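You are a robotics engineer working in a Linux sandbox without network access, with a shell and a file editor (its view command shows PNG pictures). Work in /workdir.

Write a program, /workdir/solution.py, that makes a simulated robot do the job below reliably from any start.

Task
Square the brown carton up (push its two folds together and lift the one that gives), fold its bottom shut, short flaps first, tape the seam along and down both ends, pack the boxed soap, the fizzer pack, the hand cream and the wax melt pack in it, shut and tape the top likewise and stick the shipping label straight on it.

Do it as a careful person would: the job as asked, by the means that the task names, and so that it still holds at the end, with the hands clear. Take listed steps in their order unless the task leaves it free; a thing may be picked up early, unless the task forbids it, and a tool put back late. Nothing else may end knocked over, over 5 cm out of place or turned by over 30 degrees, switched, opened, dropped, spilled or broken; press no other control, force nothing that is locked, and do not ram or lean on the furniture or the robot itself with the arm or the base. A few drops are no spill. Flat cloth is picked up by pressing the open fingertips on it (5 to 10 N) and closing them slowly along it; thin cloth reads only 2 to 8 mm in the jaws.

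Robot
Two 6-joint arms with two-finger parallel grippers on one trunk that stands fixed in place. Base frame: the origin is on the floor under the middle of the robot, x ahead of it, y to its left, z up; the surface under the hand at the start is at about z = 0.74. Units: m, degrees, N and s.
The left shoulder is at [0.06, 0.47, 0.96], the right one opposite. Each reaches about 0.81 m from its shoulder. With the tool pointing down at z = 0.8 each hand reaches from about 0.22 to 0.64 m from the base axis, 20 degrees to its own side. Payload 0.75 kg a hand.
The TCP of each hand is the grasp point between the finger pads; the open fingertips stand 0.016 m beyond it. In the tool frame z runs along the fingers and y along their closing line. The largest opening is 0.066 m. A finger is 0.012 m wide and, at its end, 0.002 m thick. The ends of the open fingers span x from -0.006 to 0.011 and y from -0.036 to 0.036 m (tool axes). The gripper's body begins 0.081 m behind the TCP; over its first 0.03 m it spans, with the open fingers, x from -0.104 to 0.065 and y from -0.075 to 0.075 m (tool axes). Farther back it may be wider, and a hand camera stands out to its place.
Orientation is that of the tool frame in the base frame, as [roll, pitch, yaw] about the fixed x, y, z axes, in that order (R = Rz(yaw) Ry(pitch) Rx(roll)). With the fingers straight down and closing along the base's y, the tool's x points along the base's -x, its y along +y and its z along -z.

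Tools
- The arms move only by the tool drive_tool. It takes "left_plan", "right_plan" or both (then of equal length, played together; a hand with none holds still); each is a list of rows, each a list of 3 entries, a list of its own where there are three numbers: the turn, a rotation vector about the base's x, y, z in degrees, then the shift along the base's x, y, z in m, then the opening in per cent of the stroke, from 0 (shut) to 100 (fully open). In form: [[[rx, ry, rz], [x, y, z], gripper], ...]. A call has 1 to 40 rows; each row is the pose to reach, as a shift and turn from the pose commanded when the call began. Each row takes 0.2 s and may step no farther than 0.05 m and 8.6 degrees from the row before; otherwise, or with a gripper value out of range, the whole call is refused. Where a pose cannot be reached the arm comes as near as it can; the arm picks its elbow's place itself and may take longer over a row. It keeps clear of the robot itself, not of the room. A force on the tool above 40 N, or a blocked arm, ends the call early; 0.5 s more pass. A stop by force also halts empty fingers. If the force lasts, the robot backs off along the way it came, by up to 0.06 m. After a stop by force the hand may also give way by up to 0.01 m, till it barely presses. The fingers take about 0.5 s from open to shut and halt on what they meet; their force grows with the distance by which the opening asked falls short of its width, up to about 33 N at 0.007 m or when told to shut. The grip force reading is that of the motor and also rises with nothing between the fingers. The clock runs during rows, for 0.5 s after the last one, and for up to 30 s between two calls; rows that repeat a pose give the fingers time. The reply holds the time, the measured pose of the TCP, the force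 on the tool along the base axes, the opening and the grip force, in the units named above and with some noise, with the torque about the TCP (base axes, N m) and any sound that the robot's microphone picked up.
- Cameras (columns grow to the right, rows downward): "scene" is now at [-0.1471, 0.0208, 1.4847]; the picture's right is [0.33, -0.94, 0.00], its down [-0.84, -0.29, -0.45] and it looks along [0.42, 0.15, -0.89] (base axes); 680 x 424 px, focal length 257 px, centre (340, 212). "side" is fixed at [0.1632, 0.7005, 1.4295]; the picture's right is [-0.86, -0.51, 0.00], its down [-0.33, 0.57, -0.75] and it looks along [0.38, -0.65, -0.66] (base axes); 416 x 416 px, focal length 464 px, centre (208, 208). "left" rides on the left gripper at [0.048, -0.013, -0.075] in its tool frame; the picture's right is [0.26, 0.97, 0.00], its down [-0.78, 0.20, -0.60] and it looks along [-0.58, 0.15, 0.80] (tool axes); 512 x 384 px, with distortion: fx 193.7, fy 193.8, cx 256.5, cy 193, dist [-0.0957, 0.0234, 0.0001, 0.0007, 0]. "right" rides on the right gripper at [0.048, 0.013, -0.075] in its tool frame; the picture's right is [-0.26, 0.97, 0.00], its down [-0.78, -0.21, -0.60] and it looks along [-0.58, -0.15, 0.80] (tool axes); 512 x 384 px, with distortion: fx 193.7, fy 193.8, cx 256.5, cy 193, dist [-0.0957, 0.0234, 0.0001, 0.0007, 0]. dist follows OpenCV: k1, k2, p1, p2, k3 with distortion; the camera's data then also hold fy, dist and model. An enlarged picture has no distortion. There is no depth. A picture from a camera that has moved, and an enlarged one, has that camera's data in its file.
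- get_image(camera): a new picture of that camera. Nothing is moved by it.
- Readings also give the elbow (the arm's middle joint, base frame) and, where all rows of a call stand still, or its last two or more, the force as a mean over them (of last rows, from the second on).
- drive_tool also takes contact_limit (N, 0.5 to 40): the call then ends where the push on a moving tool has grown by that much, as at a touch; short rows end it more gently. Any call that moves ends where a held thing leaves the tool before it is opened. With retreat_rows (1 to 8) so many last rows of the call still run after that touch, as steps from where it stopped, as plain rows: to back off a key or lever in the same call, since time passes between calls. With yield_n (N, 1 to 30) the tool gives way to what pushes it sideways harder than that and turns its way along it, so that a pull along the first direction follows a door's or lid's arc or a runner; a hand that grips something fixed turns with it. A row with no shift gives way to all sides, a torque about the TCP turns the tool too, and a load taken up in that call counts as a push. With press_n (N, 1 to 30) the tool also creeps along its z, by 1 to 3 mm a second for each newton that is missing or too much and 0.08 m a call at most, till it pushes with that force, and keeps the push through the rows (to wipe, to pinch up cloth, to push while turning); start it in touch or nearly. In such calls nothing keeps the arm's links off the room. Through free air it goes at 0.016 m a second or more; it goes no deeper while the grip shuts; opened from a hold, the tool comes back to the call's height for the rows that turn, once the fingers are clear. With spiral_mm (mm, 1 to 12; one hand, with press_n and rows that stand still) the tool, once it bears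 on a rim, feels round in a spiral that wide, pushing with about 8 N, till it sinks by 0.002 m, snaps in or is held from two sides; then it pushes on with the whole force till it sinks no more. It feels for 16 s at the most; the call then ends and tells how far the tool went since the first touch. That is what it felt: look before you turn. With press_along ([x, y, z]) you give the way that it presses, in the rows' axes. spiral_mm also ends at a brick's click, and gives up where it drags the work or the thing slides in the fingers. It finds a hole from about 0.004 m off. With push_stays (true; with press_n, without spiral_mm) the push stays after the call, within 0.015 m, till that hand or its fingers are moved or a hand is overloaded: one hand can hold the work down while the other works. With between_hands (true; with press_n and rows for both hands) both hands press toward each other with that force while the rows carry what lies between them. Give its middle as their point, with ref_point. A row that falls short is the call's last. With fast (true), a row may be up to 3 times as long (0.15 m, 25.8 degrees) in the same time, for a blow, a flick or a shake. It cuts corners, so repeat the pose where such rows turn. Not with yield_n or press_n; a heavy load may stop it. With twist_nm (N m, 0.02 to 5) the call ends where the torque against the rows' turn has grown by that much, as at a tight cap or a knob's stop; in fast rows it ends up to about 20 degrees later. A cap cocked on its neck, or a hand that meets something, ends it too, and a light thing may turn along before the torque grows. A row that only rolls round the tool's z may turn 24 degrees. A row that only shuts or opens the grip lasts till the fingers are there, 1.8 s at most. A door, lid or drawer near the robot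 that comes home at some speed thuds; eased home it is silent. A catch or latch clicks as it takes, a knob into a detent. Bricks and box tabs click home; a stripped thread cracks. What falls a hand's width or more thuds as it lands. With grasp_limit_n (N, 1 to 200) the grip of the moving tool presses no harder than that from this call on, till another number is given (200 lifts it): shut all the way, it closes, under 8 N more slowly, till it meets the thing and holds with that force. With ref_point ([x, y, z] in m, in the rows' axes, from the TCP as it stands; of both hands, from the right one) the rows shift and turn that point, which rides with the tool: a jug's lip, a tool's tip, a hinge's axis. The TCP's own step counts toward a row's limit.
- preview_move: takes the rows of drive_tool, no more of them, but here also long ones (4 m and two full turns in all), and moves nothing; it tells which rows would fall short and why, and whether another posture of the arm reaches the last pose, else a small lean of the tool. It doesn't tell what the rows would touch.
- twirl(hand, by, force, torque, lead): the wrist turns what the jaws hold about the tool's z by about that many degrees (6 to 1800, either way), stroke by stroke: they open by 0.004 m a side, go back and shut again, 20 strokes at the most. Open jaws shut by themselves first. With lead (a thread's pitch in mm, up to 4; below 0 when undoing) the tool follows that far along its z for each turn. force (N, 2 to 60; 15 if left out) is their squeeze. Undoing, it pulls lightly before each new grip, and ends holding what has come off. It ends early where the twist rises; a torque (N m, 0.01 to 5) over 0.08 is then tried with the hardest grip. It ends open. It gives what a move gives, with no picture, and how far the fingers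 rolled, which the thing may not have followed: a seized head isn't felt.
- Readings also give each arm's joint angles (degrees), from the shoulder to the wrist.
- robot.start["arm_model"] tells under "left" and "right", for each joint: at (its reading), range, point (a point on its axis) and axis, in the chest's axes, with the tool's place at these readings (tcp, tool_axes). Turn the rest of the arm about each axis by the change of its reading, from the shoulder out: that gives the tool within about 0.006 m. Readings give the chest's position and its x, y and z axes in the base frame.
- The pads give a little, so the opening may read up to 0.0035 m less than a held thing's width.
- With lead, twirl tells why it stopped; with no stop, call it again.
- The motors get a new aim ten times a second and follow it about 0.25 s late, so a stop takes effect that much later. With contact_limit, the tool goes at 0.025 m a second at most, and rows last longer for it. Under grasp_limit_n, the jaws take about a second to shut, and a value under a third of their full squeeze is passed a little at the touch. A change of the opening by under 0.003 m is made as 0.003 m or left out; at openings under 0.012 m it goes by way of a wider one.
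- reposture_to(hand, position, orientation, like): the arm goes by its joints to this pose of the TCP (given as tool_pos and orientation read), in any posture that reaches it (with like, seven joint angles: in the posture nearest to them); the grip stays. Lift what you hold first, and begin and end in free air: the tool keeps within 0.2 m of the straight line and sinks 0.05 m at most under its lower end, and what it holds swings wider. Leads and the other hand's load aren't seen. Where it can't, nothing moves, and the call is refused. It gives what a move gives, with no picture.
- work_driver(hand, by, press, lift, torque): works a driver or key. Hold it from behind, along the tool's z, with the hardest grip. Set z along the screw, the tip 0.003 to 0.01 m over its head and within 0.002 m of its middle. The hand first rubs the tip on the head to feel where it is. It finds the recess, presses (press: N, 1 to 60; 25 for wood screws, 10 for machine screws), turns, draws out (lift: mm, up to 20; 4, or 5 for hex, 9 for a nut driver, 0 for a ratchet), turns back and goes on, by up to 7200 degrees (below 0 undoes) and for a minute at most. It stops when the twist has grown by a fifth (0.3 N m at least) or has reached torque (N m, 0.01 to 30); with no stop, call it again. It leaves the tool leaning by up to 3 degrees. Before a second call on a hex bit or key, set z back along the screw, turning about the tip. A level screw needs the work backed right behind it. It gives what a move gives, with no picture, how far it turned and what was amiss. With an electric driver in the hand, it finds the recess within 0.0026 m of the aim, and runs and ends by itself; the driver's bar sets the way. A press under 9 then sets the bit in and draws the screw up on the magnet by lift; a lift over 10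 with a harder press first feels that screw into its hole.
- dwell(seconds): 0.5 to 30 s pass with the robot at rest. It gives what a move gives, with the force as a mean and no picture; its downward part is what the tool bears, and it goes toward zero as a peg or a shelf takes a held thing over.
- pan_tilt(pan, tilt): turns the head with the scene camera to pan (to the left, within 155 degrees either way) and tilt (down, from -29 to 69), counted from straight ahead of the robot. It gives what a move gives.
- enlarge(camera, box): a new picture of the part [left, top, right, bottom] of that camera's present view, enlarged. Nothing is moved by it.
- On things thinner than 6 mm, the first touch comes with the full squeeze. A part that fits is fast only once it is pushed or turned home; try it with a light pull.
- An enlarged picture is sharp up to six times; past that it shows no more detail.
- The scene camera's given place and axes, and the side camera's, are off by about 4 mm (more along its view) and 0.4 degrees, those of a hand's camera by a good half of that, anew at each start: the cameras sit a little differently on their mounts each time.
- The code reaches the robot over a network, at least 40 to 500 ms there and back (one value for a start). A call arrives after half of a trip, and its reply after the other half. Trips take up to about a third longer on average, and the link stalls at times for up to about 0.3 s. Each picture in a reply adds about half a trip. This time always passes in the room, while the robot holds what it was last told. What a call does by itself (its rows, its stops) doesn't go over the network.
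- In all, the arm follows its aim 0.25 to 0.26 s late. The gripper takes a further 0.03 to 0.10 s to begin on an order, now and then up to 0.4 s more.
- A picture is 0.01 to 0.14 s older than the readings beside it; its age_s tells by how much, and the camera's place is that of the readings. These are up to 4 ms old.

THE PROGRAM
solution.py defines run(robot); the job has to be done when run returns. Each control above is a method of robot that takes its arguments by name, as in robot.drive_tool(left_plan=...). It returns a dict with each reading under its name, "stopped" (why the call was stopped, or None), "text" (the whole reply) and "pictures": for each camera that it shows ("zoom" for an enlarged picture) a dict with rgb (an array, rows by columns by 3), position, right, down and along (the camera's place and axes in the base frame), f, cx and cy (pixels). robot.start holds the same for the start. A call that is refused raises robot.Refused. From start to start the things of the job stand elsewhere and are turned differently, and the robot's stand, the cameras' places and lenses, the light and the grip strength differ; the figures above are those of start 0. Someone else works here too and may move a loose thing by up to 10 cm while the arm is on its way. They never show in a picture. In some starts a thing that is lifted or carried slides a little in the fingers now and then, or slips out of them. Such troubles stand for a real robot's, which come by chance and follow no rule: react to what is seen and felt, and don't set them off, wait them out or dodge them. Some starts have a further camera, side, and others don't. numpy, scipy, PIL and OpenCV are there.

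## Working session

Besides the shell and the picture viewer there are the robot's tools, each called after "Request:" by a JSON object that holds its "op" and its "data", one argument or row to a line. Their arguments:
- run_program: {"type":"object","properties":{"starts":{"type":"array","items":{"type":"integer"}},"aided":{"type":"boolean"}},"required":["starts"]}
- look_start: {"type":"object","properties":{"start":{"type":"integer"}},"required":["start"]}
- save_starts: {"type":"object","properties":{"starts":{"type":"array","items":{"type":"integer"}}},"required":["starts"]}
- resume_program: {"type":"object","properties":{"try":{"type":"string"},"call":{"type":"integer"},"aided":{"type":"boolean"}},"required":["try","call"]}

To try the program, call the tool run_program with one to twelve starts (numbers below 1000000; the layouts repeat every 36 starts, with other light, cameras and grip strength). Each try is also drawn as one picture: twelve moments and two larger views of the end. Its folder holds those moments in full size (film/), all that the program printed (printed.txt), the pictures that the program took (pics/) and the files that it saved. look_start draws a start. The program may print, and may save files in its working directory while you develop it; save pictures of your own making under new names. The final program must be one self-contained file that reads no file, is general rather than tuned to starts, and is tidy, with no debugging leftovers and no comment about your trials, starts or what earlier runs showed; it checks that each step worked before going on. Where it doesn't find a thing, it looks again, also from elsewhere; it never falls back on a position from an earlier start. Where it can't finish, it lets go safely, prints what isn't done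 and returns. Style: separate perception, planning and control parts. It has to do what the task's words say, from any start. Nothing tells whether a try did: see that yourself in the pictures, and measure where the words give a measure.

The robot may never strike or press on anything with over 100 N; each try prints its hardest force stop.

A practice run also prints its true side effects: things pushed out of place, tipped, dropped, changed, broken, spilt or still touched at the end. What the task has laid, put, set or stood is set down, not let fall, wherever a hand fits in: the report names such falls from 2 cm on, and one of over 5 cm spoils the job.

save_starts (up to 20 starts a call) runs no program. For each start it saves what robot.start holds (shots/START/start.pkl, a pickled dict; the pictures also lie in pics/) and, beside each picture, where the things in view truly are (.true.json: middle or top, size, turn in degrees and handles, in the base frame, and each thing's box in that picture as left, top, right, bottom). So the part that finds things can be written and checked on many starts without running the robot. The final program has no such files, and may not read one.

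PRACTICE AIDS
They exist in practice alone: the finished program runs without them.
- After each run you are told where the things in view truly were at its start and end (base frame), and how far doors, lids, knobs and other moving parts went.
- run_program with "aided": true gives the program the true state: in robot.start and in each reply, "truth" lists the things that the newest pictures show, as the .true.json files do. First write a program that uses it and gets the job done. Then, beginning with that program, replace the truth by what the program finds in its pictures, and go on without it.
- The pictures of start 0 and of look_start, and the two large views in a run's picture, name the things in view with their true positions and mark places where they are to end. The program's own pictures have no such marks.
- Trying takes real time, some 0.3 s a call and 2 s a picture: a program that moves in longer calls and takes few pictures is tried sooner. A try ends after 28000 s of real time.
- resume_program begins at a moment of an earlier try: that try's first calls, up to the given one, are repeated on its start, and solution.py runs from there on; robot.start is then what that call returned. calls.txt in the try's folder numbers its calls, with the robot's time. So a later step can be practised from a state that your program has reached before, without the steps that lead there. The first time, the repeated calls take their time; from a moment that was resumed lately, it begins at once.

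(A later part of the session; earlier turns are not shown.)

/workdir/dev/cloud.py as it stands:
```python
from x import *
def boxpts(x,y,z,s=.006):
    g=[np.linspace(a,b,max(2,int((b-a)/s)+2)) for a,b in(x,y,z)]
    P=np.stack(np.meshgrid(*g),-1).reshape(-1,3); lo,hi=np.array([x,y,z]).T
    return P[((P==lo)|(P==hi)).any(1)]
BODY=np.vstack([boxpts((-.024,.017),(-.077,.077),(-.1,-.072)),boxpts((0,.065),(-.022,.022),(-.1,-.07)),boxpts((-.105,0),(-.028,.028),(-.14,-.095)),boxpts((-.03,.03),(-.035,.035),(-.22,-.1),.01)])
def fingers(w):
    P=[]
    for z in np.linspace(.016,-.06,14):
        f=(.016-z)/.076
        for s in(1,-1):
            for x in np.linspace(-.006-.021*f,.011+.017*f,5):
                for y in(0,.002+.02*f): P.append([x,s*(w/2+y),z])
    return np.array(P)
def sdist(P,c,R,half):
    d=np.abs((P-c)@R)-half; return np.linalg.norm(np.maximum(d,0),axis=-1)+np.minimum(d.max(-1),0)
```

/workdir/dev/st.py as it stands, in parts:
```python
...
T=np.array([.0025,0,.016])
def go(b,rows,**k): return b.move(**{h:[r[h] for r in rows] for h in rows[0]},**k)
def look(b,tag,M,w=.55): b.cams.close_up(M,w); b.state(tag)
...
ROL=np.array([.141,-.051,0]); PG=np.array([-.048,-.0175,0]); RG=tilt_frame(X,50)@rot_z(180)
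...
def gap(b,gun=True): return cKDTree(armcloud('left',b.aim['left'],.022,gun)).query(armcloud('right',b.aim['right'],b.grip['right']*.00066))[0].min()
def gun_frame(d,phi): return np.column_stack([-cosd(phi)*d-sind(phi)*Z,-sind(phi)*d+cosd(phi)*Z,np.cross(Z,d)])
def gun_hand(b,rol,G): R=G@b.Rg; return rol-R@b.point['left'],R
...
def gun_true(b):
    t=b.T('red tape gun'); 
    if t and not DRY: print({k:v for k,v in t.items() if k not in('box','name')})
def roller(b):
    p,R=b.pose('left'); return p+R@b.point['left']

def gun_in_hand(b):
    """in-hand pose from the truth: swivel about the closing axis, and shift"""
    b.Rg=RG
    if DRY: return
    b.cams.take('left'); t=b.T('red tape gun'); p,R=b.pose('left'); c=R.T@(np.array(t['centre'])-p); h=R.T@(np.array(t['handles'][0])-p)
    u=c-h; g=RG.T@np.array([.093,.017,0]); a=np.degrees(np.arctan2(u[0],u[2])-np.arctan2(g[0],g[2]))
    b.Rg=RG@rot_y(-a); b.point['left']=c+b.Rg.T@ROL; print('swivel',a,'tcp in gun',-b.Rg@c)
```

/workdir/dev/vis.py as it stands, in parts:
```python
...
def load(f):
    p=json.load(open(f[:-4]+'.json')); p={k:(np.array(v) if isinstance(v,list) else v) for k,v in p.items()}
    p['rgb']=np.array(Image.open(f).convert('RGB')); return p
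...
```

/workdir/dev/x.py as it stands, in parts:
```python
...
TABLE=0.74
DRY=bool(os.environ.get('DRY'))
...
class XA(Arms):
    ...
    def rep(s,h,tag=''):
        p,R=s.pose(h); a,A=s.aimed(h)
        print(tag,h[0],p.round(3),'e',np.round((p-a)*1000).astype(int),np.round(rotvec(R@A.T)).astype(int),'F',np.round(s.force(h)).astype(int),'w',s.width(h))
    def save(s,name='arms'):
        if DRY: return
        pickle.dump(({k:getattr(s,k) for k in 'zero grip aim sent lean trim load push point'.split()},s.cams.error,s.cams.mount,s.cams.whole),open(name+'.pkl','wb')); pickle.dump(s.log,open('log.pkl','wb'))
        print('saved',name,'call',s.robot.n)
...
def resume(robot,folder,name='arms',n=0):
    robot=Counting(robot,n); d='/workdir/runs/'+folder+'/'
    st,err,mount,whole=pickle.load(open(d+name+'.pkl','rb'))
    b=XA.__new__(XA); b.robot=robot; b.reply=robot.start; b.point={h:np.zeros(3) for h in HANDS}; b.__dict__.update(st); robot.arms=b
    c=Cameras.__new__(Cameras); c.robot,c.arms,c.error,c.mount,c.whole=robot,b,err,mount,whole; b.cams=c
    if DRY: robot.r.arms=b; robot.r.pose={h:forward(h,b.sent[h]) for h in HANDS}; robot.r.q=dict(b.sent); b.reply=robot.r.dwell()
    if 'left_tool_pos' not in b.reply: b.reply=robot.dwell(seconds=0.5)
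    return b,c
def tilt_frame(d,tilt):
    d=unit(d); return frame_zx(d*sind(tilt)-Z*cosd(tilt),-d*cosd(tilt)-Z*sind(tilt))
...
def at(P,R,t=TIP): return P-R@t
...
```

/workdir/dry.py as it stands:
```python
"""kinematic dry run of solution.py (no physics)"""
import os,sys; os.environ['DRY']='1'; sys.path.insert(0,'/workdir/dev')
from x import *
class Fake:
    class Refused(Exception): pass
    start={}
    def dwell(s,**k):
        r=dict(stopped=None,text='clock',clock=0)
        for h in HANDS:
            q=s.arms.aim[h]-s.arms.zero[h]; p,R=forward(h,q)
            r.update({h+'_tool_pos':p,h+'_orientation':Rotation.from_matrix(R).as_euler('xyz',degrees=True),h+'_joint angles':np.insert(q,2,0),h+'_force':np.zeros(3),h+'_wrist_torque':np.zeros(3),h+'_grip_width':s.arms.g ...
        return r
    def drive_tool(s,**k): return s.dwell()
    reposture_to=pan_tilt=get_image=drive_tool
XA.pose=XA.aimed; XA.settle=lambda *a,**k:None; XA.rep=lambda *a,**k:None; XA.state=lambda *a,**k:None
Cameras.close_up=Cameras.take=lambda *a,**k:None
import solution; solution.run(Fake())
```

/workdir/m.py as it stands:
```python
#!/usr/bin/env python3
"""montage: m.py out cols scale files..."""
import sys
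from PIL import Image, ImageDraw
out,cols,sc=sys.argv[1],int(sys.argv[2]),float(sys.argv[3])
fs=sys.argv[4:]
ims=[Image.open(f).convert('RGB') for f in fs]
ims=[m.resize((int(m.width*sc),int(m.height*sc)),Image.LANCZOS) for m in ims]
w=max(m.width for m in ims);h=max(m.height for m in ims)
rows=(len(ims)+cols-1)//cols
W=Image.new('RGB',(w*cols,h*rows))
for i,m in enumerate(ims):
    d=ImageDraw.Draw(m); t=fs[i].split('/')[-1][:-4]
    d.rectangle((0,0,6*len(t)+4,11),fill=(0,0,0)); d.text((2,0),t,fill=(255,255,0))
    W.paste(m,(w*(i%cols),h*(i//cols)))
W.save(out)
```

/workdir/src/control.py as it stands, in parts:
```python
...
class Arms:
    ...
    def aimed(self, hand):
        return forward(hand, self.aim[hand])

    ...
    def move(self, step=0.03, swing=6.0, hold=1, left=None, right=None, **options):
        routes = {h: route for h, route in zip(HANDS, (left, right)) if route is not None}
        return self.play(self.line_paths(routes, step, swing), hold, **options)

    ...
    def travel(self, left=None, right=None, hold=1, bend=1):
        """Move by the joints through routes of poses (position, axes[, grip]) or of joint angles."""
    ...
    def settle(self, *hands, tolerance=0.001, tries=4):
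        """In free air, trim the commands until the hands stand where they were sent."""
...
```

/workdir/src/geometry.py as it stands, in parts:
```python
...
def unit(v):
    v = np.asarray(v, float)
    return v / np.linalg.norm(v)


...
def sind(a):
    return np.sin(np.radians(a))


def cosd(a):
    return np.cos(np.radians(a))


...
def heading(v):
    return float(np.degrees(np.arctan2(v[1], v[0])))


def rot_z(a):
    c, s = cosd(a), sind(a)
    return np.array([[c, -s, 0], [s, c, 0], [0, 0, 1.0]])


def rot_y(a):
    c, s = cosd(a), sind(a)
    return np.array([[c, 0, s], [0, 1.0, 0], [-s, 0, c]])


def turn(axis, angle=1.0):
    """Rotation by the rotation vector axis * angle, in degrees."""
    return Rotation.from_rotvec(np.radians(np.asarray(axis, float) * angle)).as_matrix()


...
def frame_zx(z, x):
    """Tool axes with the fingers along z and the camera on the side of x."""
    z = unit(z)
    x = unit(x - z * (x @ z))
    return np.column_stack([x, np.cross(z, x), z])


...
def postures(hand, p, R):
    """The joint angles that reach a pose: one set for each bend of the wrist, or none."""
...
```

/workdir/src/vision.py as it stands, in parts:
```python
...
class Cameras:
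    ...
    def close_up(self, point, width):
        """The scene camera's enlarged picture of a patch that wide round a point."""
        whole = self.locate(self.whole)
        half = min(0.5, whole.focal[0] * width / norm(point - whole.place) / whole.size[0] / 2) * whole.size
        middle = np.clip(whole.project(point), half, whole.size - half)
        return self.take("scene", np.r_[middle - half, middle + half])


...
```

View /tmp/a.png

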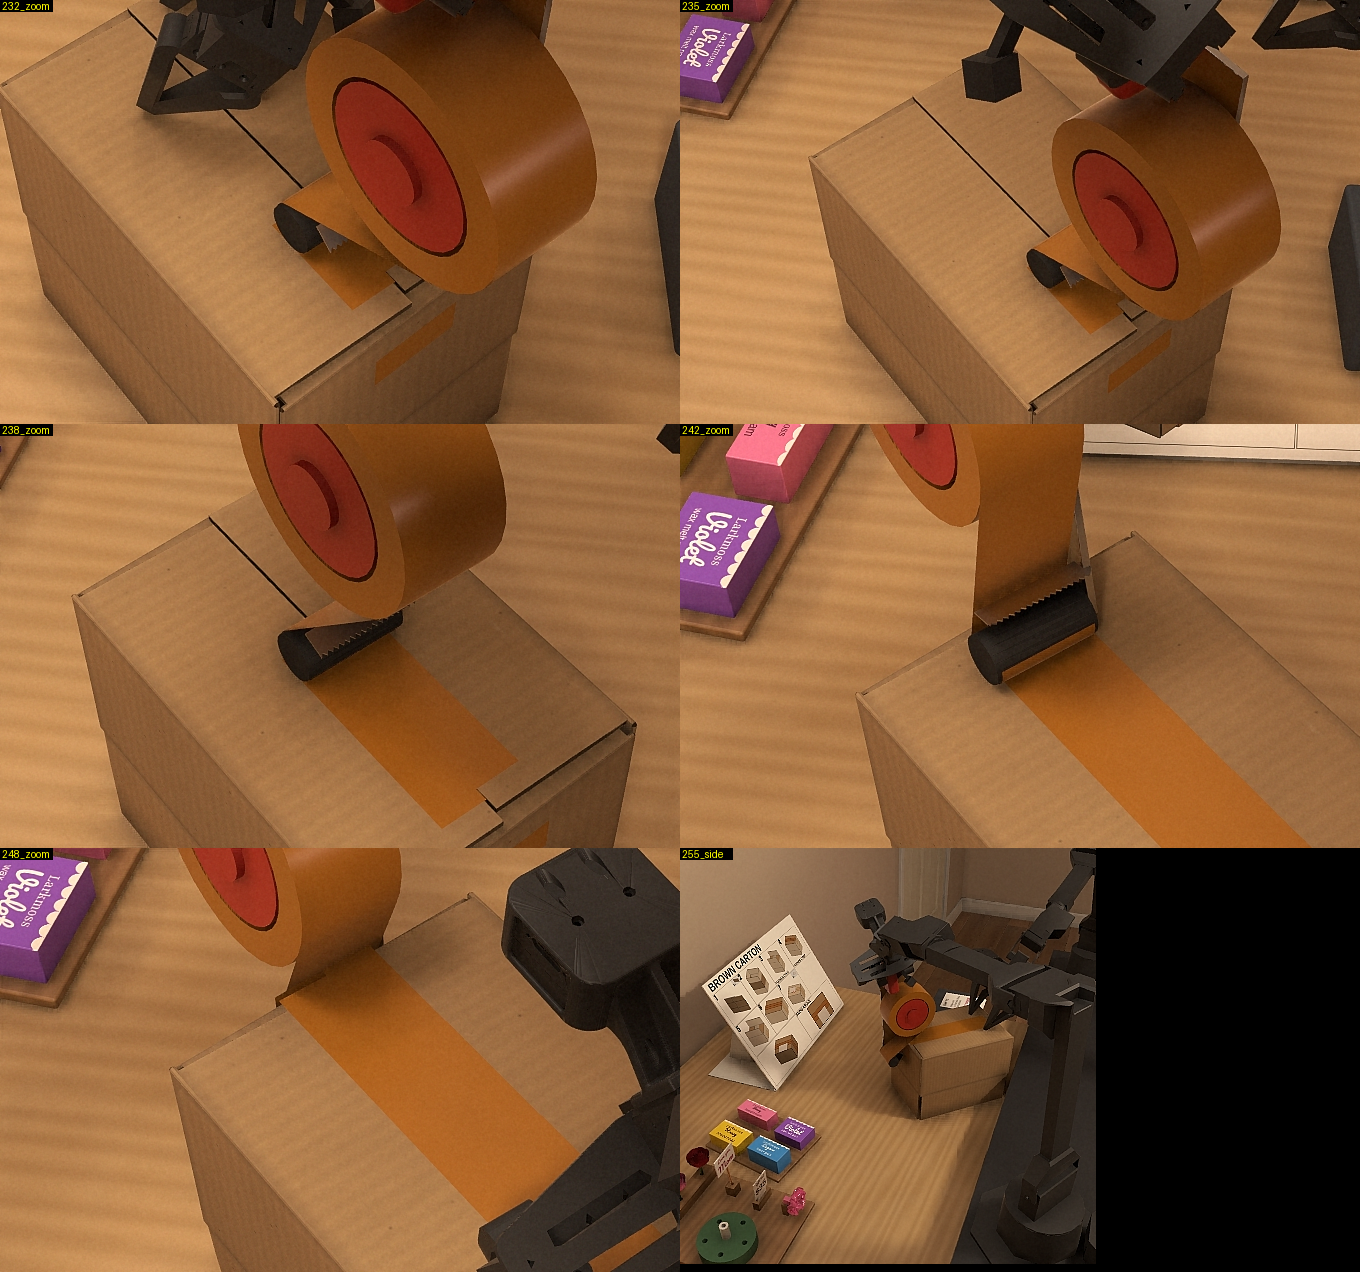

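```bash
cd /workdir
cat > solution.py <<'E'
import sys; sys.path.insert(0,'/workdir/dev')
from st import *
def run(robot):
    b,c=resume(robot,'052_start2','ready',183); gun_in_hand(b)
    M=np.array([.3275,.058,.9205]); d=unit([.7357,.6773,0]); w=np.cross(d,Z)
    def L(s,z,phi,F=(0,0),y=0): return (*gun_hand(b,M+s*d+z*Z+y*w,gun_frame(d,phi)),0,F[0]*d+F[1]*Z)
    TM=np.array([.011,0,.016])
    def H(s,z,F=0,yaw=0,y=0): RR=rot_z(yaw)@tilt_frame(d,35); return (at(M+s*d+z*Z+y*w,RR,TM),RR,100,-F*Z)
    def step(rows,tag,side=0):
        ok=b.move(left=rows,step=.003,swing=2,hold=2); r=roller(b)-M
        if side: robot.enlarge(camera='side',box=[170,140,290,260])
        else: c.close_up(M+r,.3)
        t=b.T('red tape gun'); o=''
        if t and not DRY:
            C=np.array(t['centre']); u=C-np.array(t['handles'][0]); ph=np.degrees(np.arctan2(-u[2],-u@d))+10.4; q=C+gun_frame(d,ph)@ROL-M; o=f"true {q@d*1000:.0f} {q@w*1000:.0f} {q[2]*1000:.0f} phi {ph:.0f} {b.T('brown carton')['centre']}"
        print(tag,'roller',np.round([r@d*1000,r@w*1000,r[2]*1000]),'gap',round(gap(b),3),o,b.aim['left'][4].round())
        if not ok: raise SystemExit
    b.move(right=[H(.07,0,16,45)])
    step([L(-.1255,-.06,90,(0,0)),L(-.1255,-.06,90,(9,0)),L(-.1255,-.005,90,(9,1))],'wall')
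    step([L(-.1255,.008,90,(9,1))],'corner')
    step([L(-.112,.012,90,(5,-2)),L(-.10,.012,90,(3,-9)),L(-.065,.012,90,(2,-11))],'top')
    b.move(right=[H(.07,.002,0,45),H(.07,.02,0,45),H(.07,.05,0,45,.12),H(-.03,.08,0,30,.17)],step=.01)
    step([L(.0,.012,65,(2,-10)),L(.08,.012,40,(2,-9))],'far')
    b.move(right=[H(-.06,.03,0,0,0)]); b.move(right=[H(-.06,0,16,0,0)],step=.005); b.save('far')
    step([L(.1,.012,28,(2,-8))],'28',1)
    step([L(.122,.012,28,(1,-6)),L(.128,0,28,(0,-2))],'edge',1)
    step([L(.1255,-.008,28,(-7,-2)),L(.1255,-.06,28,(-8,-2))],'down',1); b.save('down')
    step([L(.1255,-.06,40,(-7,0))],'40',1)
    step([L(.1255,-.06,55,(-6,0))],'55',1)
    step([L(.16,-.06,55,(0,0)),L(.2,.03,55,(0,0))],'off',1)
    b.save()
E
python3 dry.py
```

```text
wall roller [-126.    0.   -5.] gap 0.053  61.0
corner roller [-126.   -0.    8.] gap 0.05  64.0
top roller [-65.  -0.  12.] gap 0.033  60.0
far roller [80. -0. 12.] gap 0.159  74.0Traceback (most recent call last):
  File "/workdir/dry.py", line 17, in <module>
    import solution; solution.run(Fake())
                     ~~~~~~~~~~~~^^^^^^^^
  File "/workdir/solution.py", line 25, in run
    step([L(.1,.012,28,(2,-8))],'28',1)
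    ~~~~^^^^^^^^^^^^^^^^^^^^^^^^^^^^^^^
  File "/workdir/solution.py", line 11, in step
    if side: robot.enlarge(camera='side',box=[170,140,290,260])
             ^^^^^^^^^^^^^
AttributeError: 'Fake' object has no attribute 'enlarge'
```

Request:
{"op": "resume_program", "data": {
  "try": "052_start2",
  "call": 183,
  "aided": true
}}

```text
start 2: the program ran to its end; ended at 474 s after 29 calls; force stops 0; side effects: order carton back bottom is still touched; order carton front bottom is still touched; tape gun is still touched; picture: runs/055_start2/film.png
truly, at the start (base frame, m): brown carton middle [0.343, 0.183, 0.742], turned -87.0 degrees; boxed soap middle [0.705, 0.406, 0.763], turned 171.0 degrees; brown carton inside top [0.298, 0.18, 0.818], turned -87.0 degrees; fizzer pack middle [0.603, 0.423, 0.767], turned 171.0 degrees; hand cream middle [0.69, 0.325, 0.764], turned 171.0 degrees; wax melt pack middle [0.587, 0.344, 0.761], turned 171.0 degrees; shipping label middle [0.366, -0.224, 0.815], turned -88.0 degrees; pink rosette middle [0.488, 0.524, 0.786], turned -90.0 degrees; brown carton back bottom flap middle [0.262, 0.028, 0.751], turned to 0.0 degrees (shut 90.0, open 0.0); brown carton back wall middle [0.351, 0.033, 0.751], turned to 178.0 degrees (shut 90.0, open 0.0); hat box price card middle [0.562, 0.52, 0.783], turned -90.0 degrees; brown carton back top flap middle [0.44, 0.038, 0.751], turned to 0.0 degrees (shut 90.0, open 0.0); brown carton front bottom flap middle [0.254, 0.178, 0.742], turned to 0.0 degrees (shut 90.0, open 0.0); brown carton left bottom flap middle [0.256, 0.213, 0.748], turned to 0.0 degrees (shut 90.0, open 0.0); greeting card pick middle [0.628, 0.522, 0.805], turned -90.0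 degrees; brown carton left wall middle [0.341, 0.218, 0.748], turned to 2.0 degrees (shut 90.0, open 0.0)
truly, at the end (base frame, m): brown carton middle [0.27, 0.116, 0.866], turned -138.0 degrees; boxed soap middle [0.705, 0.406, 0.763], turned 171.0 degrees; brown carton inside top [0.322, 0.059, 0.911], turned -138.0 degrees; fizzer pack middle [0.603, 0.423, 0.767], turned 171.0 degrees; hand cream middle [0.69, 0.325, 0.764], turned 171.0 degrees; wax melt pack middle [0.587, 0.344, 0.761], turned 171.0 degrees; shipping label middle [0.366, -0.224, 0.815], turned -88.0 degrees; brown carton right bottom flap middle [0.269, 0.013, 0.913], turned to 90.0 degrees (shut 90.0, open 0.0); brown carton front bottom flap middle [0.296, 0.088, 0.917], turned to 90.3 degrees (shut 90.0, open 0.0); brown carton right wall middle [0.242, -0.014, 0.866], turned to 92.4 degrees (shut 90.0, open 0.0); red tape gun middle [0.506, 0.218, 1.085], turned -138.0 degrees; brown carton back bottom flap middle [0.353, 0.035, 0.917], turned to 90.3 degrees (shut 90.0, open 0.0); brown carton back wall middle [0.379, 0.007, 0.866], turned to 87.6 degrees (shut 90.0, open 0.0); brown carton left bottom flap middle [0.38, 0.11, 0.913], turned to 90.0 degrees (shut 90.0, open 0.0); brown carton right top flap middle [0.242, -0.014, 0.781], turned to -0.0 degrees (shut 90.0, open 0.0); brown carton front top flap middle [0.272, 0.114, 0.778], turned to 3.5 degrees (shut 90.0, open 0.0)
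truly, parts that move: brown carton back bottom flap turns from 90 (shut) to 0 (open) degrees: 0 at the start, 0 to 90.3 on the way, 90.3 at the end; brown carton back wall turns from 90 (shut) to 0 (open) degrees: 178 at the start, 87.6 to 178 on the way, 87.6 at the end; brown carton back top flap turns from 90 (shut) to 0 (open) degrees: 0 at the start, 0 to 0 on the way, 0 at the end; brown carton front bottom flap turns from 90 (shut) to 0 (open) degrees: 0 at the start, 0 to 90.3 on the way, 90.3 at the end; brown carton left bottom flap turns from 90 (shut) to 0 (open) degrees: 0 at the start, 0 to 90 on the way, 90 at the end; brown carton left wall turns from 90 (shut) to 0 (open) degrees: 2 at the start, 2 to 92.4 on the way, 92.4 at the end; brown carton right bottom flap turns from 90 (shut) to 0 (open) degrees: 90 at the start, 90 to 90 on the way, 90 at the end; brown carton left top flap turns from 90 (shut) to 0 (open) degrees: 0 at the start, 0 to 0 on the way, 0 at the end
swivel -4.471505692972656 tcp in gun [-0.0547 -0.0251 -0.0086]
wall roller [-106.    5.   -1.] gap 0.04 true -126 4 -6 phi 85 [0.273, 0.112, 0.866] 69.0
  TEXT ['heard: rip']
corner roller [-73.  13.  13.] gap 0.036 true -71 14 11 phi 94 [0.273, 0.112, 0.866] 71.0
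  TEXT ['heard: rip, rip']
top roller [-62.   2.  13.] gap 0.022 true -59 2 11 phi 91 [0.273, 0.111, 0.866] 67.0
  TEXT ['heard: rip, rip, rip']
far roller [86. -3.  4.] gap 0.156 true 71 -0 10 phi 35 [0.273, 0.112, 0.866] 79.0
saved far call 199
  TEXT ['heard: rip']
28 roller [107.  -4.   1.] gap 0.143 true 92 -2 10 phi 23 [0.27, 0.115, 0.866] 87.0
edge roller [133.  -1.  -5.] gap 0.171 true 131 2 -14 phi 29 [0.27, 0.116, 0.866] 89.0
  TEXT ['heard: rip']
down roller [119.  -2. -64.] gap 0.176 true 126 4 -87 phi 34 [0.27, 0.116, 0.866] 85.0
saved down call 202
40 roller [114.   0. -60.] gap 0.171 true 127 5 -80 phi 44 [0.27, 0.116, 0.866] 78.0
55 roller [122.   4. -53.] gap 0.144 true 140 5 -67 phi 60 [0.27, 0.116, 0.866] 67.0
off roller [198.  -0.  30.] gap 0.194 true 212 3 17 phi 60 [0.27, 0.116, 0.866] 88.0
saved arms call 206
```

```bash
cd /workdir; sed -i 's/reposture_to=pan_tilt=get_image=drive_tool/reposture_to=pan_tilt=get_image=enlarge=drive_tool/' dry.py; python3 m.py /tmp/a.png 3 .7 $(ls runs/055_start2/pics/*zoom.png | tail -11 | sed -n '1,4p;6,10p')
```

```text
(no output)
```

View /tmp/a.png

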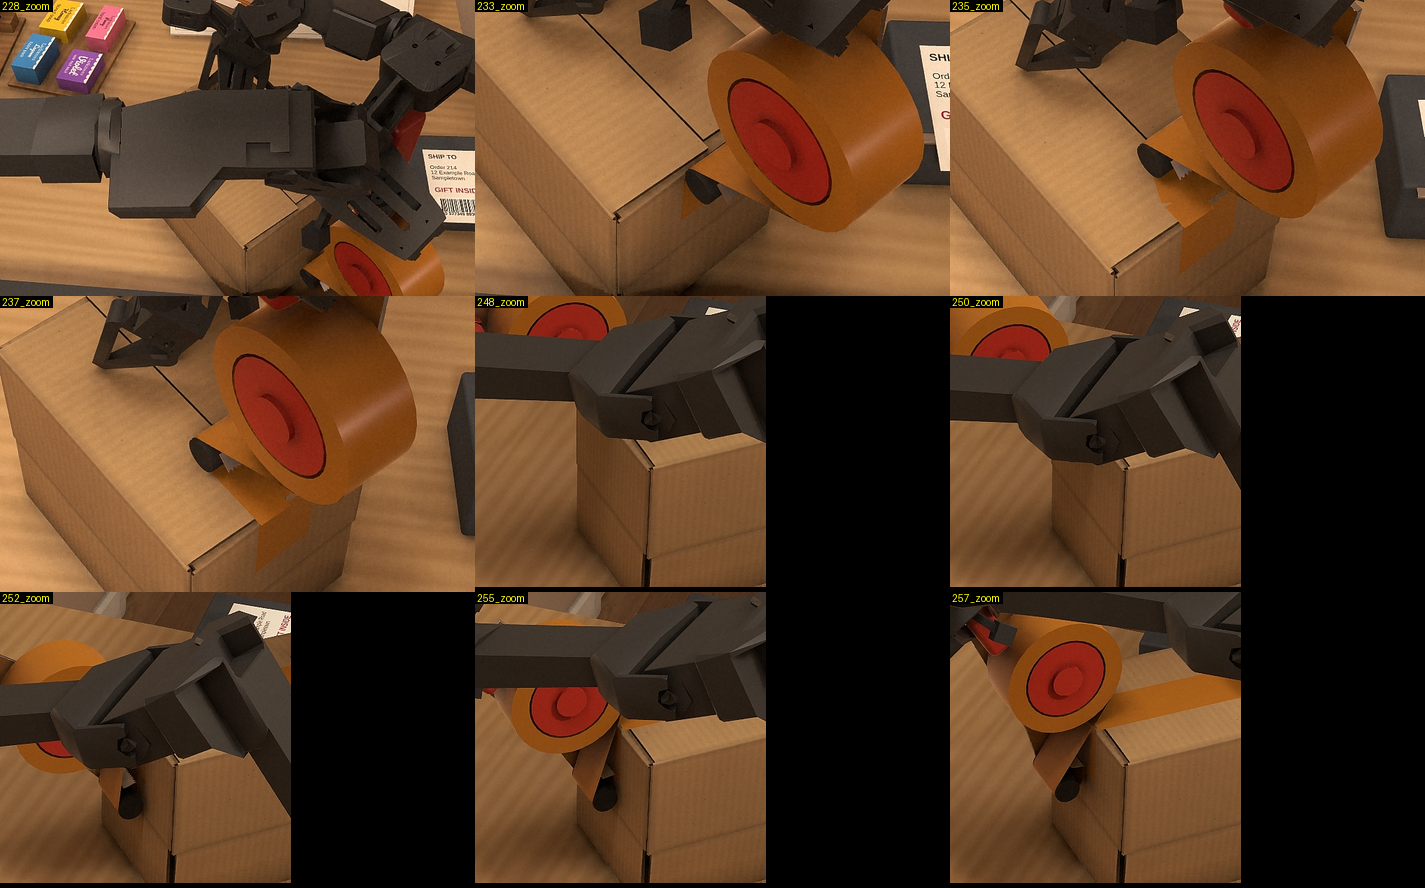

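```bash
cd /workdir; python3 m.py /tmp/a.png 3 1 $(ls runs/055_start2/pics/*zoom.png | tail -1) runs/055_start2/film/11*.png; grep -n "heard" runs/05[345]_start2/calls.txt | head; tail -12 runs/055_start2/calls.txt | cut -c1-200
```

```text
201 444.4 s enlarge
202 448.0 s drive_tool
203 448.1 s enlarge
204 453.9 s drive_tool
205 454.0 s enlarge
206 458.0 s drive_tool
207 458.1 s enlarge
208 462.7 s drive_tool
209 462.7 s enlarge
210 471.4 s drive_tool
211 473.5 s drive_tool
212 473.6 s enlarge
```

View /tmp/a.png

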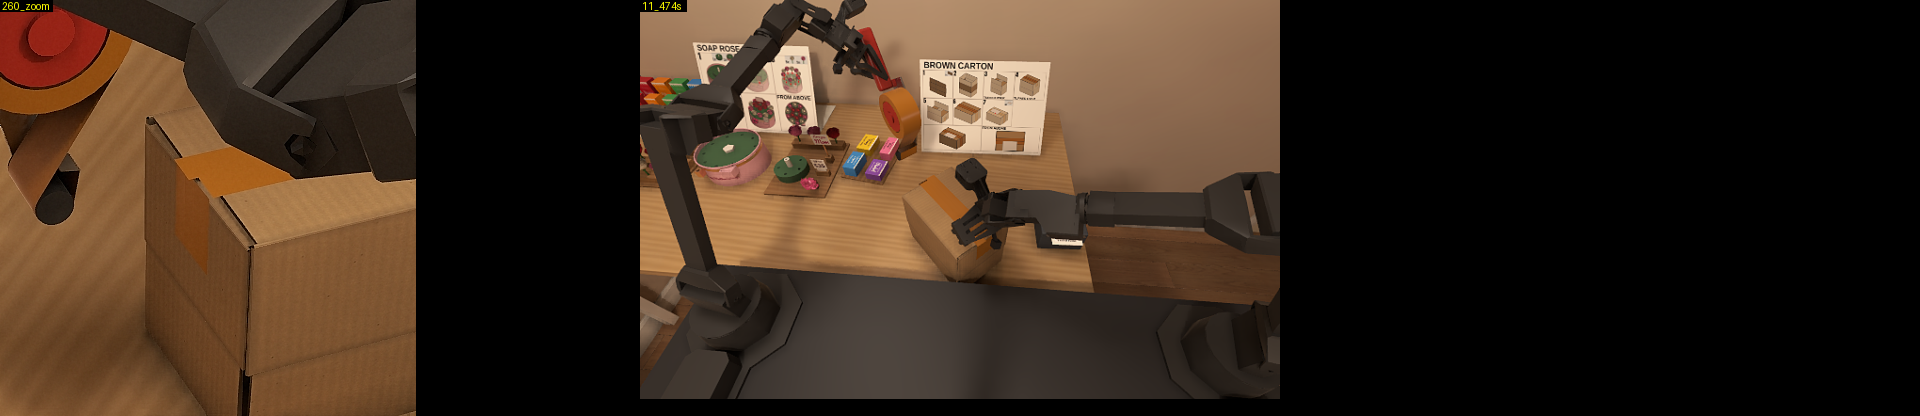

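```bash
cd /workdir
cat >> dev/st.py <<'E'
def gun_row(b,M,d,s,z,phi,F=(0,0),play=0,y=0):
    p,R=gun_hand(b,M+s*d+z*Z+y*np.cross(d,Z),gun_frame(d,phi))
    return p,turn(np.cross(Z,d),5.5*play)@R,0,F[0]*d+F[1]*Z
def gun_report(b,M,d,tag):
    w=np.cross(d,Z); r=roller(b)-M; t=b.T('red tape gun'); o=''
    if t and not DRY:
        C=np.array(t['centre']); u=C-np.array(t['handles'][0]); ph=np.degrees(np.arctan2(-u[2],-u@d))+10.4; q=C+gun_frame(d,ph)@ROL-M; o=f"true {q@d*1000:.0f} {q@w*1000:.0f} {q[2]*1000:.0f} phi {ph:.0f} {(b.T('brown carton') or {}).get('centre')}"
    print(tag,'roller',np.round([r@d*1000,r@w*1000,r[2]*1000]),'gap',round(gap(b),3),o,b.aim['left'][4].round())
def put_gun(b,g,yaw):
    G=rot_z(yaw); P,R=gun_hand(b,g+G@ROL,G)
    b.move(left=[(P+.2*Z+.12*Y-.04*X,R),(P+.1*Z+.05*Y,R),(P+.02*Z,R)],step=.015,swing=4); b.settle('left')
    b.move(left=[(P-.002*Z,R,0,-4*Z)],step=.004,hold=2); b.rep('left'); b.load['left']=(0,np.zeros(3)); b.point['left']=np.zeros(3)
    b.move(left=[(P-.002*Z,R,70,0*Z)],hold=3); b.move(left=[(P+.06*Z,R),(P+.2*Z+.15*Y-.05*X,R)]); gun_true(b)
TB=np.array([0,0,.016])
def flip(b,M0,l0,M1,l1,N=10,h=.085):
    g0,g1=heading(l0),heading(l1)
    def row(a,lift=0,off=0,F=0,sense=1):
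        f=a/180; l=rot_z(g0+(g1-g0)*f)@X; M=M0+(M1-M0)*f; o={}
        low=max((.1805-h)*cosd(a),-h*cosd(a))+.0785*sind(a); M[2]=TABLE+low+lift
        for k in HANDS:
            n=-SIDE[k]*l; B=turn(l,sense*a); up=B@Z; t=np.interp(a,[0,180],[20,-20])
            R=frame_zx(n*cosd(t)-up*sind(t),up); tip=np.array([np.interp(t,[-5,5],[.011,-.006]),0,.016])
            mid=np.array([.0025,0,.016]); P=M-(.1135+off)*n+((R@(tip-mid))@up)*up
            o[k]=(at(P,R,tip),R,100,F*n)
        return o
    return row
E
cat > /tmp/t.py <<'E'
import sys; sys.path.insert(0,'/workdir/dev')
from st import *
for M,g in(((.325,.06),43),((.35,.07),55),((.35,.07),65),((.34,.08),75)):
  M=np.r_[M,0]; l=rot_z(g)@X; row=flip(None,M,l,M,l)
  for sense in(1,-1):
    for k in HANDS:
      for br in(0,):
        Q=[];low=9;pl=9
        for a in range(0,181,15):
            p,R=row(a,.02*sind(a),sense=sense)[k][:2]; o=postures(k,p,R)
            if not o: print('unreach',a); continue
            Q.append(o[br]); P=p+BODY@R.T; low=min(low,P[:,2].min()); pl=min(pl,sdist(P,np.array([0,0,.805]),np.eye(3),np.array([.178,.6,.03])).min())
        Q=np.array(Q); print(g,sense,k,Q[0].round(),Q[-1].round(),'q5',Q[:,4].min().round(),Q[:,4].max().round(),'jump',np.abs(np.diff(Q,axis=0)).max().round(),round(low,3),round(pl,3))
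E
python3 /tmp/t.py
```

```text
43 1 left [22. 57. 67. 59. 98. 49.] [  22.   57.   67.   59.   98. -131.] q5 97.0 115.0 jump 345.0 0.762 0.227
43 1 right [  84.   31.  127. -131.   54.  -17.] [  83.   32.  127. -132.   55.  163.] q5 54.0 82.0 jump 19.0 0.762 -0.03
43 -1 left [22. 57. 67. 59. 98. 49.] [  22.   57.   67.   59.   98. -131.] q5 98.0 115.0 jump 18.0 0.762 0.233
43 -1 right [  84.   31.  127. -131.   54.  -17.] [  83.   32.  127. -132.   55.  163.] q5 54.0 83.0 jump 341.0 0.762 -0.03
55 1 left [17. 50. 82. 63. 89. 45.] [  17.   51.   82.   63.   89. -135.] q5 89.0 106.0 jump 344.0 0.762 0.202
55 1 right [  69.   30.  130. -163.   51.   -6.] [  69.   31.  130. -164.   52.  174.] q5 51.0 83.0 jump 19.0 0.762 -0.029
55 -1 left [17. 50. 82. 63. 89. 45.] [  17.   51.   82.   63.   89. -135.] q5 89.0 106.0 jump 18.0 0.762 0.216
55 -1 right [  69.   30.  130. -163.   51.   -6.] [  69.   31.  130. -164.   52.  174.] q5 51.0 83.0 jump 341.0 0.762 -0.028
65 1 left [15. 43. 98. 70. 81. 39.] [  15.   44.   98.   70.   80. -141.] q5 80.0 98.0 jump 344.0 0.762 0.16
65 1 right [ 58.  30. 131. 172.  51.   3.] [  58.   31.  130.  172.   52. -177.] q5 51.0 83.0 jump 355.0 0.762 -0.025
65 -1 left [15. 43. 98. 70. 81. 39.] [  15.   44.   98.   70.   80. -141.] q5 80.0 98.0 jump 18.0 0.762 0.18
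65 -1 right [ 58.  30. 131. 172.  51.   3.] [  58.   31.  130.  172.   52. -177.] q5 51.0 83.0 jump 355.0 0.762 -0.003
75 1 left [ 13.  36. 115.  79.  73.  31.] [  14.   37.  115.   79.   73. -150.] q5 73.0 92.0 jump 343.0 0.762 0.108
75 1 right [ 51.  31. 127. 151.  51.  11.] [  51.   32.  127.  151.   51. -169.] q5 51.0 81.0 jump 341.0 0.762 -0.012
75 -1 left [ 13.  36. 115.  79.  73.  31.] [  14.   37.  115.   79.   73. -150.] q5 73.0 92.0 jump 18.0 0.762 0.134
75 -1 right [ 51.  31. 127. 151.  51.  11.] [  51.   32.  127.  151.   51. -169.] q5 51.0 81.0 jump 19.0 0.762 0.025
```

```bash
cd /workdir; python3 - <<'E'
s=open('/workdir/dev/st.py').read()
s=s[:s.index('TB=np.array([0,0,.016])')]+'''
def tip_rows(M0,g0,M1,g1,tilt=20):
    def row(a,clear=0,off=0,F=0):
        f=np.clip((a-10)/60,0,1); B=rot_z(g0+(g1-g0)*f-90)@rot_y(a); M=M0+(M1-M0)*f; M[2]=TABLE+clear+.126*cosd(a)+.0785*sind(a); o={}
        up=B@unit([-1,0,1])
        for k in HANDS:
            n=-SIDE[k]*B[:,1]; R=frame_zx(n*cosd(tilt)-up*sind(tilt),-up)
            o[k]=(at(M+B@np.array([-.044,0,.02])-(.1135+off)*n,R,np.array([-.006,0,.016])),R,70,F*n)
        return o
    return row
'''
open('/workdir/dev/st.py','w').write(s)
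E
cat > /tmp/t.py <<'E'
import sys; sys.path.insert(0,'/workdir/dev')
from st import *
for g1 in(75,90):
    row=tip_rows(np.array([.33,.06,0]),43,np.array([.33,.085,0]),g1)
    for k in HANDS:
        for a in range(0,91,15):
            p,R=row(a,.015*sind(2*a))[k][:2]; o=postures(k,p,R)
            P=p+BODY@R.T; print(g1,k,a,o[0].round(),P[:,2].min().round(3),sdist(P,np.array([0,0,.805]),np.eye(3),np.array([.178,.6,.03])).min().round(3))
E
python3 /tmp/t.py
```

```text
75 left 0 [ 16.  42.  93.  68.  92. 176.] 0.838 0.203
75 left 15 [  16.   36.   92.   66.   92. -163.] 0.877 0.212
75 left 30 [  16.   30.   98.   66.   90. -146.] 0.899 0.211
75 left 45 [  15.   26.  103.   66.   87. -131.] 0.908 0.204
75 left 60 [  14.   26.  107.   68.   85. -118.] 0.89 0.196
75 left 75 [  13.   31.  108.   69.   85. -108.] 0.86 0.186
75 left 90 [ 13.  41. 100.  68.  89. -97.] 0.814 0.188
75 right 0 [  94.   32.  113. -103.   65.   98.] 0.838 0.003
75 right 15 [  91.   22.  120. -107.   55.  110.] 0.877 0.042
75 right 30 [  82.   12.  129. -128.   41.  132.] 0.899 0.064
75 right 45 [  69.    9.  133. -167.   32.  171.] 0.908 0.074
75 right 60 [  55.   13.  131.  149.   38. -145.] 0.89 0.079
75 right 75 [  46.   22.  126.  128.   50. -122.] 0.86 0.082
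75 right 90 [  42.   32.  122.  124.   60. -112.] 0.814 0.076
90 left 0 [ 16.  42.  93.  68.  92. 176.] 0.838 0.203
90 left 15 [  16.   35.   94.   66.   91. -164.] 0.877 0.208
90 left 30 [  15.   26.  105.   68.   85. -148.] 0.899 0.193
90 left 45 [  14.   20.  115.   72.   80. -134.] 0.908 0.177
90 left 60 [  13.   17.  124.   77.   75. -123.] 0.89 0.161
90 left 75 [  12.   21.  128.   82.   74. -116.] 0.86 0.131
90 left 90 [  11.   33.  121.   81.   79. -107.] 0.814 0.131
90 right 0 [  94.   32.  113. -103.   65.   98.] 0.838 0.003
90 right 15 [  90.   21.  121. -110.   54.  111.] 0.877 0.042
90 right 30 [  77.   11.  132. -141.   38.  140.] 0.899 0.064
90 right 45 [  60.    8.  133.  161.   33. -167.] 0.908 0.084
90 right 60 [  44.   17.  124.  116.   46. -127.] 0.89 0.11
90 right 75 [  37.   29.  111.   99.   60. -107.] 0.86 0.131
90 right 90 [ 35.  39. 105.  98.  67. -96.] 0.814 0.131
```

```bash
cd /workdir; cat > /tmp/t.py <<'E'
import sys; sys.path.insert(0,'/workdir/dev')
from st import *
for g1 in(43,80,90,100):
    row=tip_rows(np.array([.33,.085,0]),g1,np.array([.33,.085,0]),g1)
    for k in HANDS:
        print(g1,k,*[postures(k,*row(a,.015*sind(2*a))[k][:2])[0][3:].round() for a in (0,30,60,90)])
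E
python3 /tmp/t.py; python3 - <<'E'
import pickle,numpy as np
L=pickle.load(open('/workdir/dev/layouts.pkl','rb'))
for s,(t,r) in sorted(L.items()):
    f=lambda n:(t[n]['centre'][:2] if n in t else None)
    P=np.array([t[n]['centre'][:2] for n in('boxed soap','fizzer pack','hand cream','wax melt pack') if n in t])
    print(s,f('brown carton'),t['brown carton']['yaw'],'lab',f('shipping label'),t.get('shipping label',{}).get('yaw'),'packs',P.mean(0).round(2),len(P),t.get('boxed soap',{}).get('yaw'),'gun',f('red tape gun'),t.get('red tape gun',{}).get('yaw'),np.median(r,0)[:2].round(2))
E
```

```text
43 left [ 66.  93. 175.] [  60.  101. -144.] [  57.  111. -109.] [ 61. 122. -73.]
43 right [-101.   64.   95.] [-104.   50.  118.] [-128.   41.  164.] [-161.   57. -140.]
80 left [103.  72. 149.] [  84.   70. -157.] [  75.   77. -122.] [  72.   85. -100.]
80 right [178.  54. 134.] [ 149.   36. -176.] [ 121.   44. -129.] [ 115.   61. -106.]
90 left [123.  71. 141.] [  97.   62. -161.] [  85.   70. -126.] [  81.   79. -107.]
90 right [153.  55. 144.] [ 121.   43. -160.] [ 102.   53. -119.] [ 98.  67. -96.]
100 left [149.  74. 135.] [ 116.   53. -167.] [  98.   62. -131.] [  93.   74. -115.]
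100 right [130.  57. 154.] [ 102.   52. -150.] [  88.   62. -112.] [ 86.  74. -87.]
0 [0.364, 0.083] -95.0 lab [0.32, -0.256] -100.0 packs [0.52 0.3 ] 4 -94.0 gun None None [0.67 0.07]
1 [0.422, 0.118] -104.0 lab [0.323, -0.207] -94.0 packs [0.49 0.36] 4 -163.0 gun None None [0.65 0.09]
2 [0.343, 0.183] -87.0 lab [0.366, -0.224] -88.0 packs [0.65 0.37] 4 171.0 gun None None [ 0.63 -0.03]
3 [0.353, 0.015] -90.0 lab [0.333, -0.325] -90.0 packs [0.61 0.26] 4 77.0 gun None None [ 0.58 -0.18]
4 [0.329, 0.101] -79.0 lab [0.338, -0.268] -95.0 packs [0.56 0.27] 4 70.0 gun None None [ 0.59 -0.11]
5 [0.353, 0.015] -90.0 lab [0.333, -0.325] -90.0 packs [0.52 0.25] 4 9.0 gun None None [ 0.56 -0.06]
6 [0.403, 0.115] -90.0 lab [0.383, -0.225] -90.0 packs [0.49 0.34] 4 -7.0 gun None None [ 0.63 -0.08]
7 [0.262, 0.183] -69.0 lab [0.358, -0.165] -85.0 packs [0.51 0.38] 4 104.0 gun None None [ 0.53 -0.07]
8 [0.403, 0.165] -90.0 lab [0.383, -0.175] -90.0 packs [0.65 0.26] 4 -177.0 gun None None [ 0.63 -0.01]
9 [0.416, 0.23] -79.0 lab [0.42, -0.164] -83.0 packs [0.71 0.32] 4 -98.0 gun None None [0.67 0.05]
10 [0.399, 0.033] -85.0 lab [0.395, -0.325] -77.0 packs [0.62 0.23] 4 7.0 gun None None [ 0.65 -0.11]
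11 [0.413, 0.078] -84.0 lab [0.361, -0.267] -103.0 packs [0.62 0.22] 4 121.0 gun None None [ 0.62 -0.1 ]Traceback (most recent call last):
  File "<stdin>", line 6, in <module>
KeyError: 'brown carton'
```

```bash
cd /workdir; sed -i 's/up=B@unit(\[-1,0,1\])/up=B@Z/; s/np.array(\[-.044,0,.02\])-(.1135+off)\*n,R,np.array(\[-.006,0,.016\]))/np.array([-.04,0,.02])-(.1135+off)*n,R,np.array([-.006,0,.016]))/' dev/st.py
cat > solution.py <<'E'
import sys; sys.path.insert(0,'/workdir/dev')
from st import *
def run(robot):
    b,c=resume(robot,'055_start2','far',199); b.Rg=RG@rot_y(4.5); robot=b.robot
    M=np.array([.324,.059,.9205]); d=unit([.7357,.6773,0]); w=np.cross(d,Z)
    L=lambda *a,**k:gun_row(b,M,d,*a,**k)
    def step(rows,tag):
        ok=b.move(left=rows,step=.003,swing=2,hold=2); robot.enlarge(camera='side',box=[170,140,290,260]); gun_report(b,M,d,tag)
    step([L(.1,.012,27,(2,-8),-1),L(.118,.012,27,(1,-5),-1),L(.128,0,30,(0,-1),0),L(.1255,-.008,33,(-6,-1),1),L(.1255,-.055,33,(-8,-2),1)],'down')
    step([L(.1255,-.055,45,(-7,-1),1)],'45')
    step([L(.1255,-.055,58,(-6,0),1)],'58')
    step([L(.16,-.05,58,(0,0),1),L(.2,.05,58,(0,0),1)],'off')
    p,R=b.aimed('right'); b.move(right=[(p+.002*Z,R,100,0*Z),(p+.05*Z,R)]); b.save('taped')
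    put_gun(b,np.array([.601,-.013,.769]),-77); b.save('put')
    M=np.array([.331,.059,0]); row=tip_rows(M,42.6,np.array([.335,.13,0]),90)
    r=row(0,0,.04); b.travel(left=[(r['left'][0]+.08*Z,r['left'][1],70),r['left']])
    p,R=b.aimed('right'); b.move(right=[(p+.08*Z-.1*d,R)]); b.travel(right=[(r['right'][0]+.1*Z,r['right'][1],70),r['right']],bend=-1); b.settle(*HANDS)
    look(b,'pre',M+.85*Z); b.save('pre')
    go(b,[row(0,0,0,0),row(0,0,0,10)],step=.005,hold=2); b.rep('left'); b.rep('right')
    go(b,[row(0,.02,0,10)],step=.004,hold=5); look(b,'lift',M+.85*Z)
    for a0,a1 in((5,45),(50,90)):
        go(b,[row(a,.02,0,10) for a in range(a0,a1+1,5)]); look(b,a1,M+.85*Z); b.rep('left'); b.rep('right')
    go(b,[row(90,0,0,10)],step=.004); go(b,[row(90,0,0,0),row(90,0,.03)],step=.006); look(b,'down',M+.85*Z)
    b.save()
E
python3 dry.py
```

```text
down roller [114.  -0. -40.] gap 0.159  85.0
45 roller [111.  -0. -43.] gap 0.152  78.0
58 roller [109.  -0. -46.] gap 0.128  69.0
off roller [183.  -0.  59.] gap 0.181  91.0
  LOW left 0.728
  LOW left 0.728
  LOW left 0.728
```

```bash
cd /workdir; sed -i 's/G=rot_z(yaw); P,R=gun_hand(b,g+G@ROL,G)/G=rot_z(yaw); P,R=g+G@PG,G@RG/' dev/st.py; python3 dry.py | tail -n +5
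```

```text
(no output)
```

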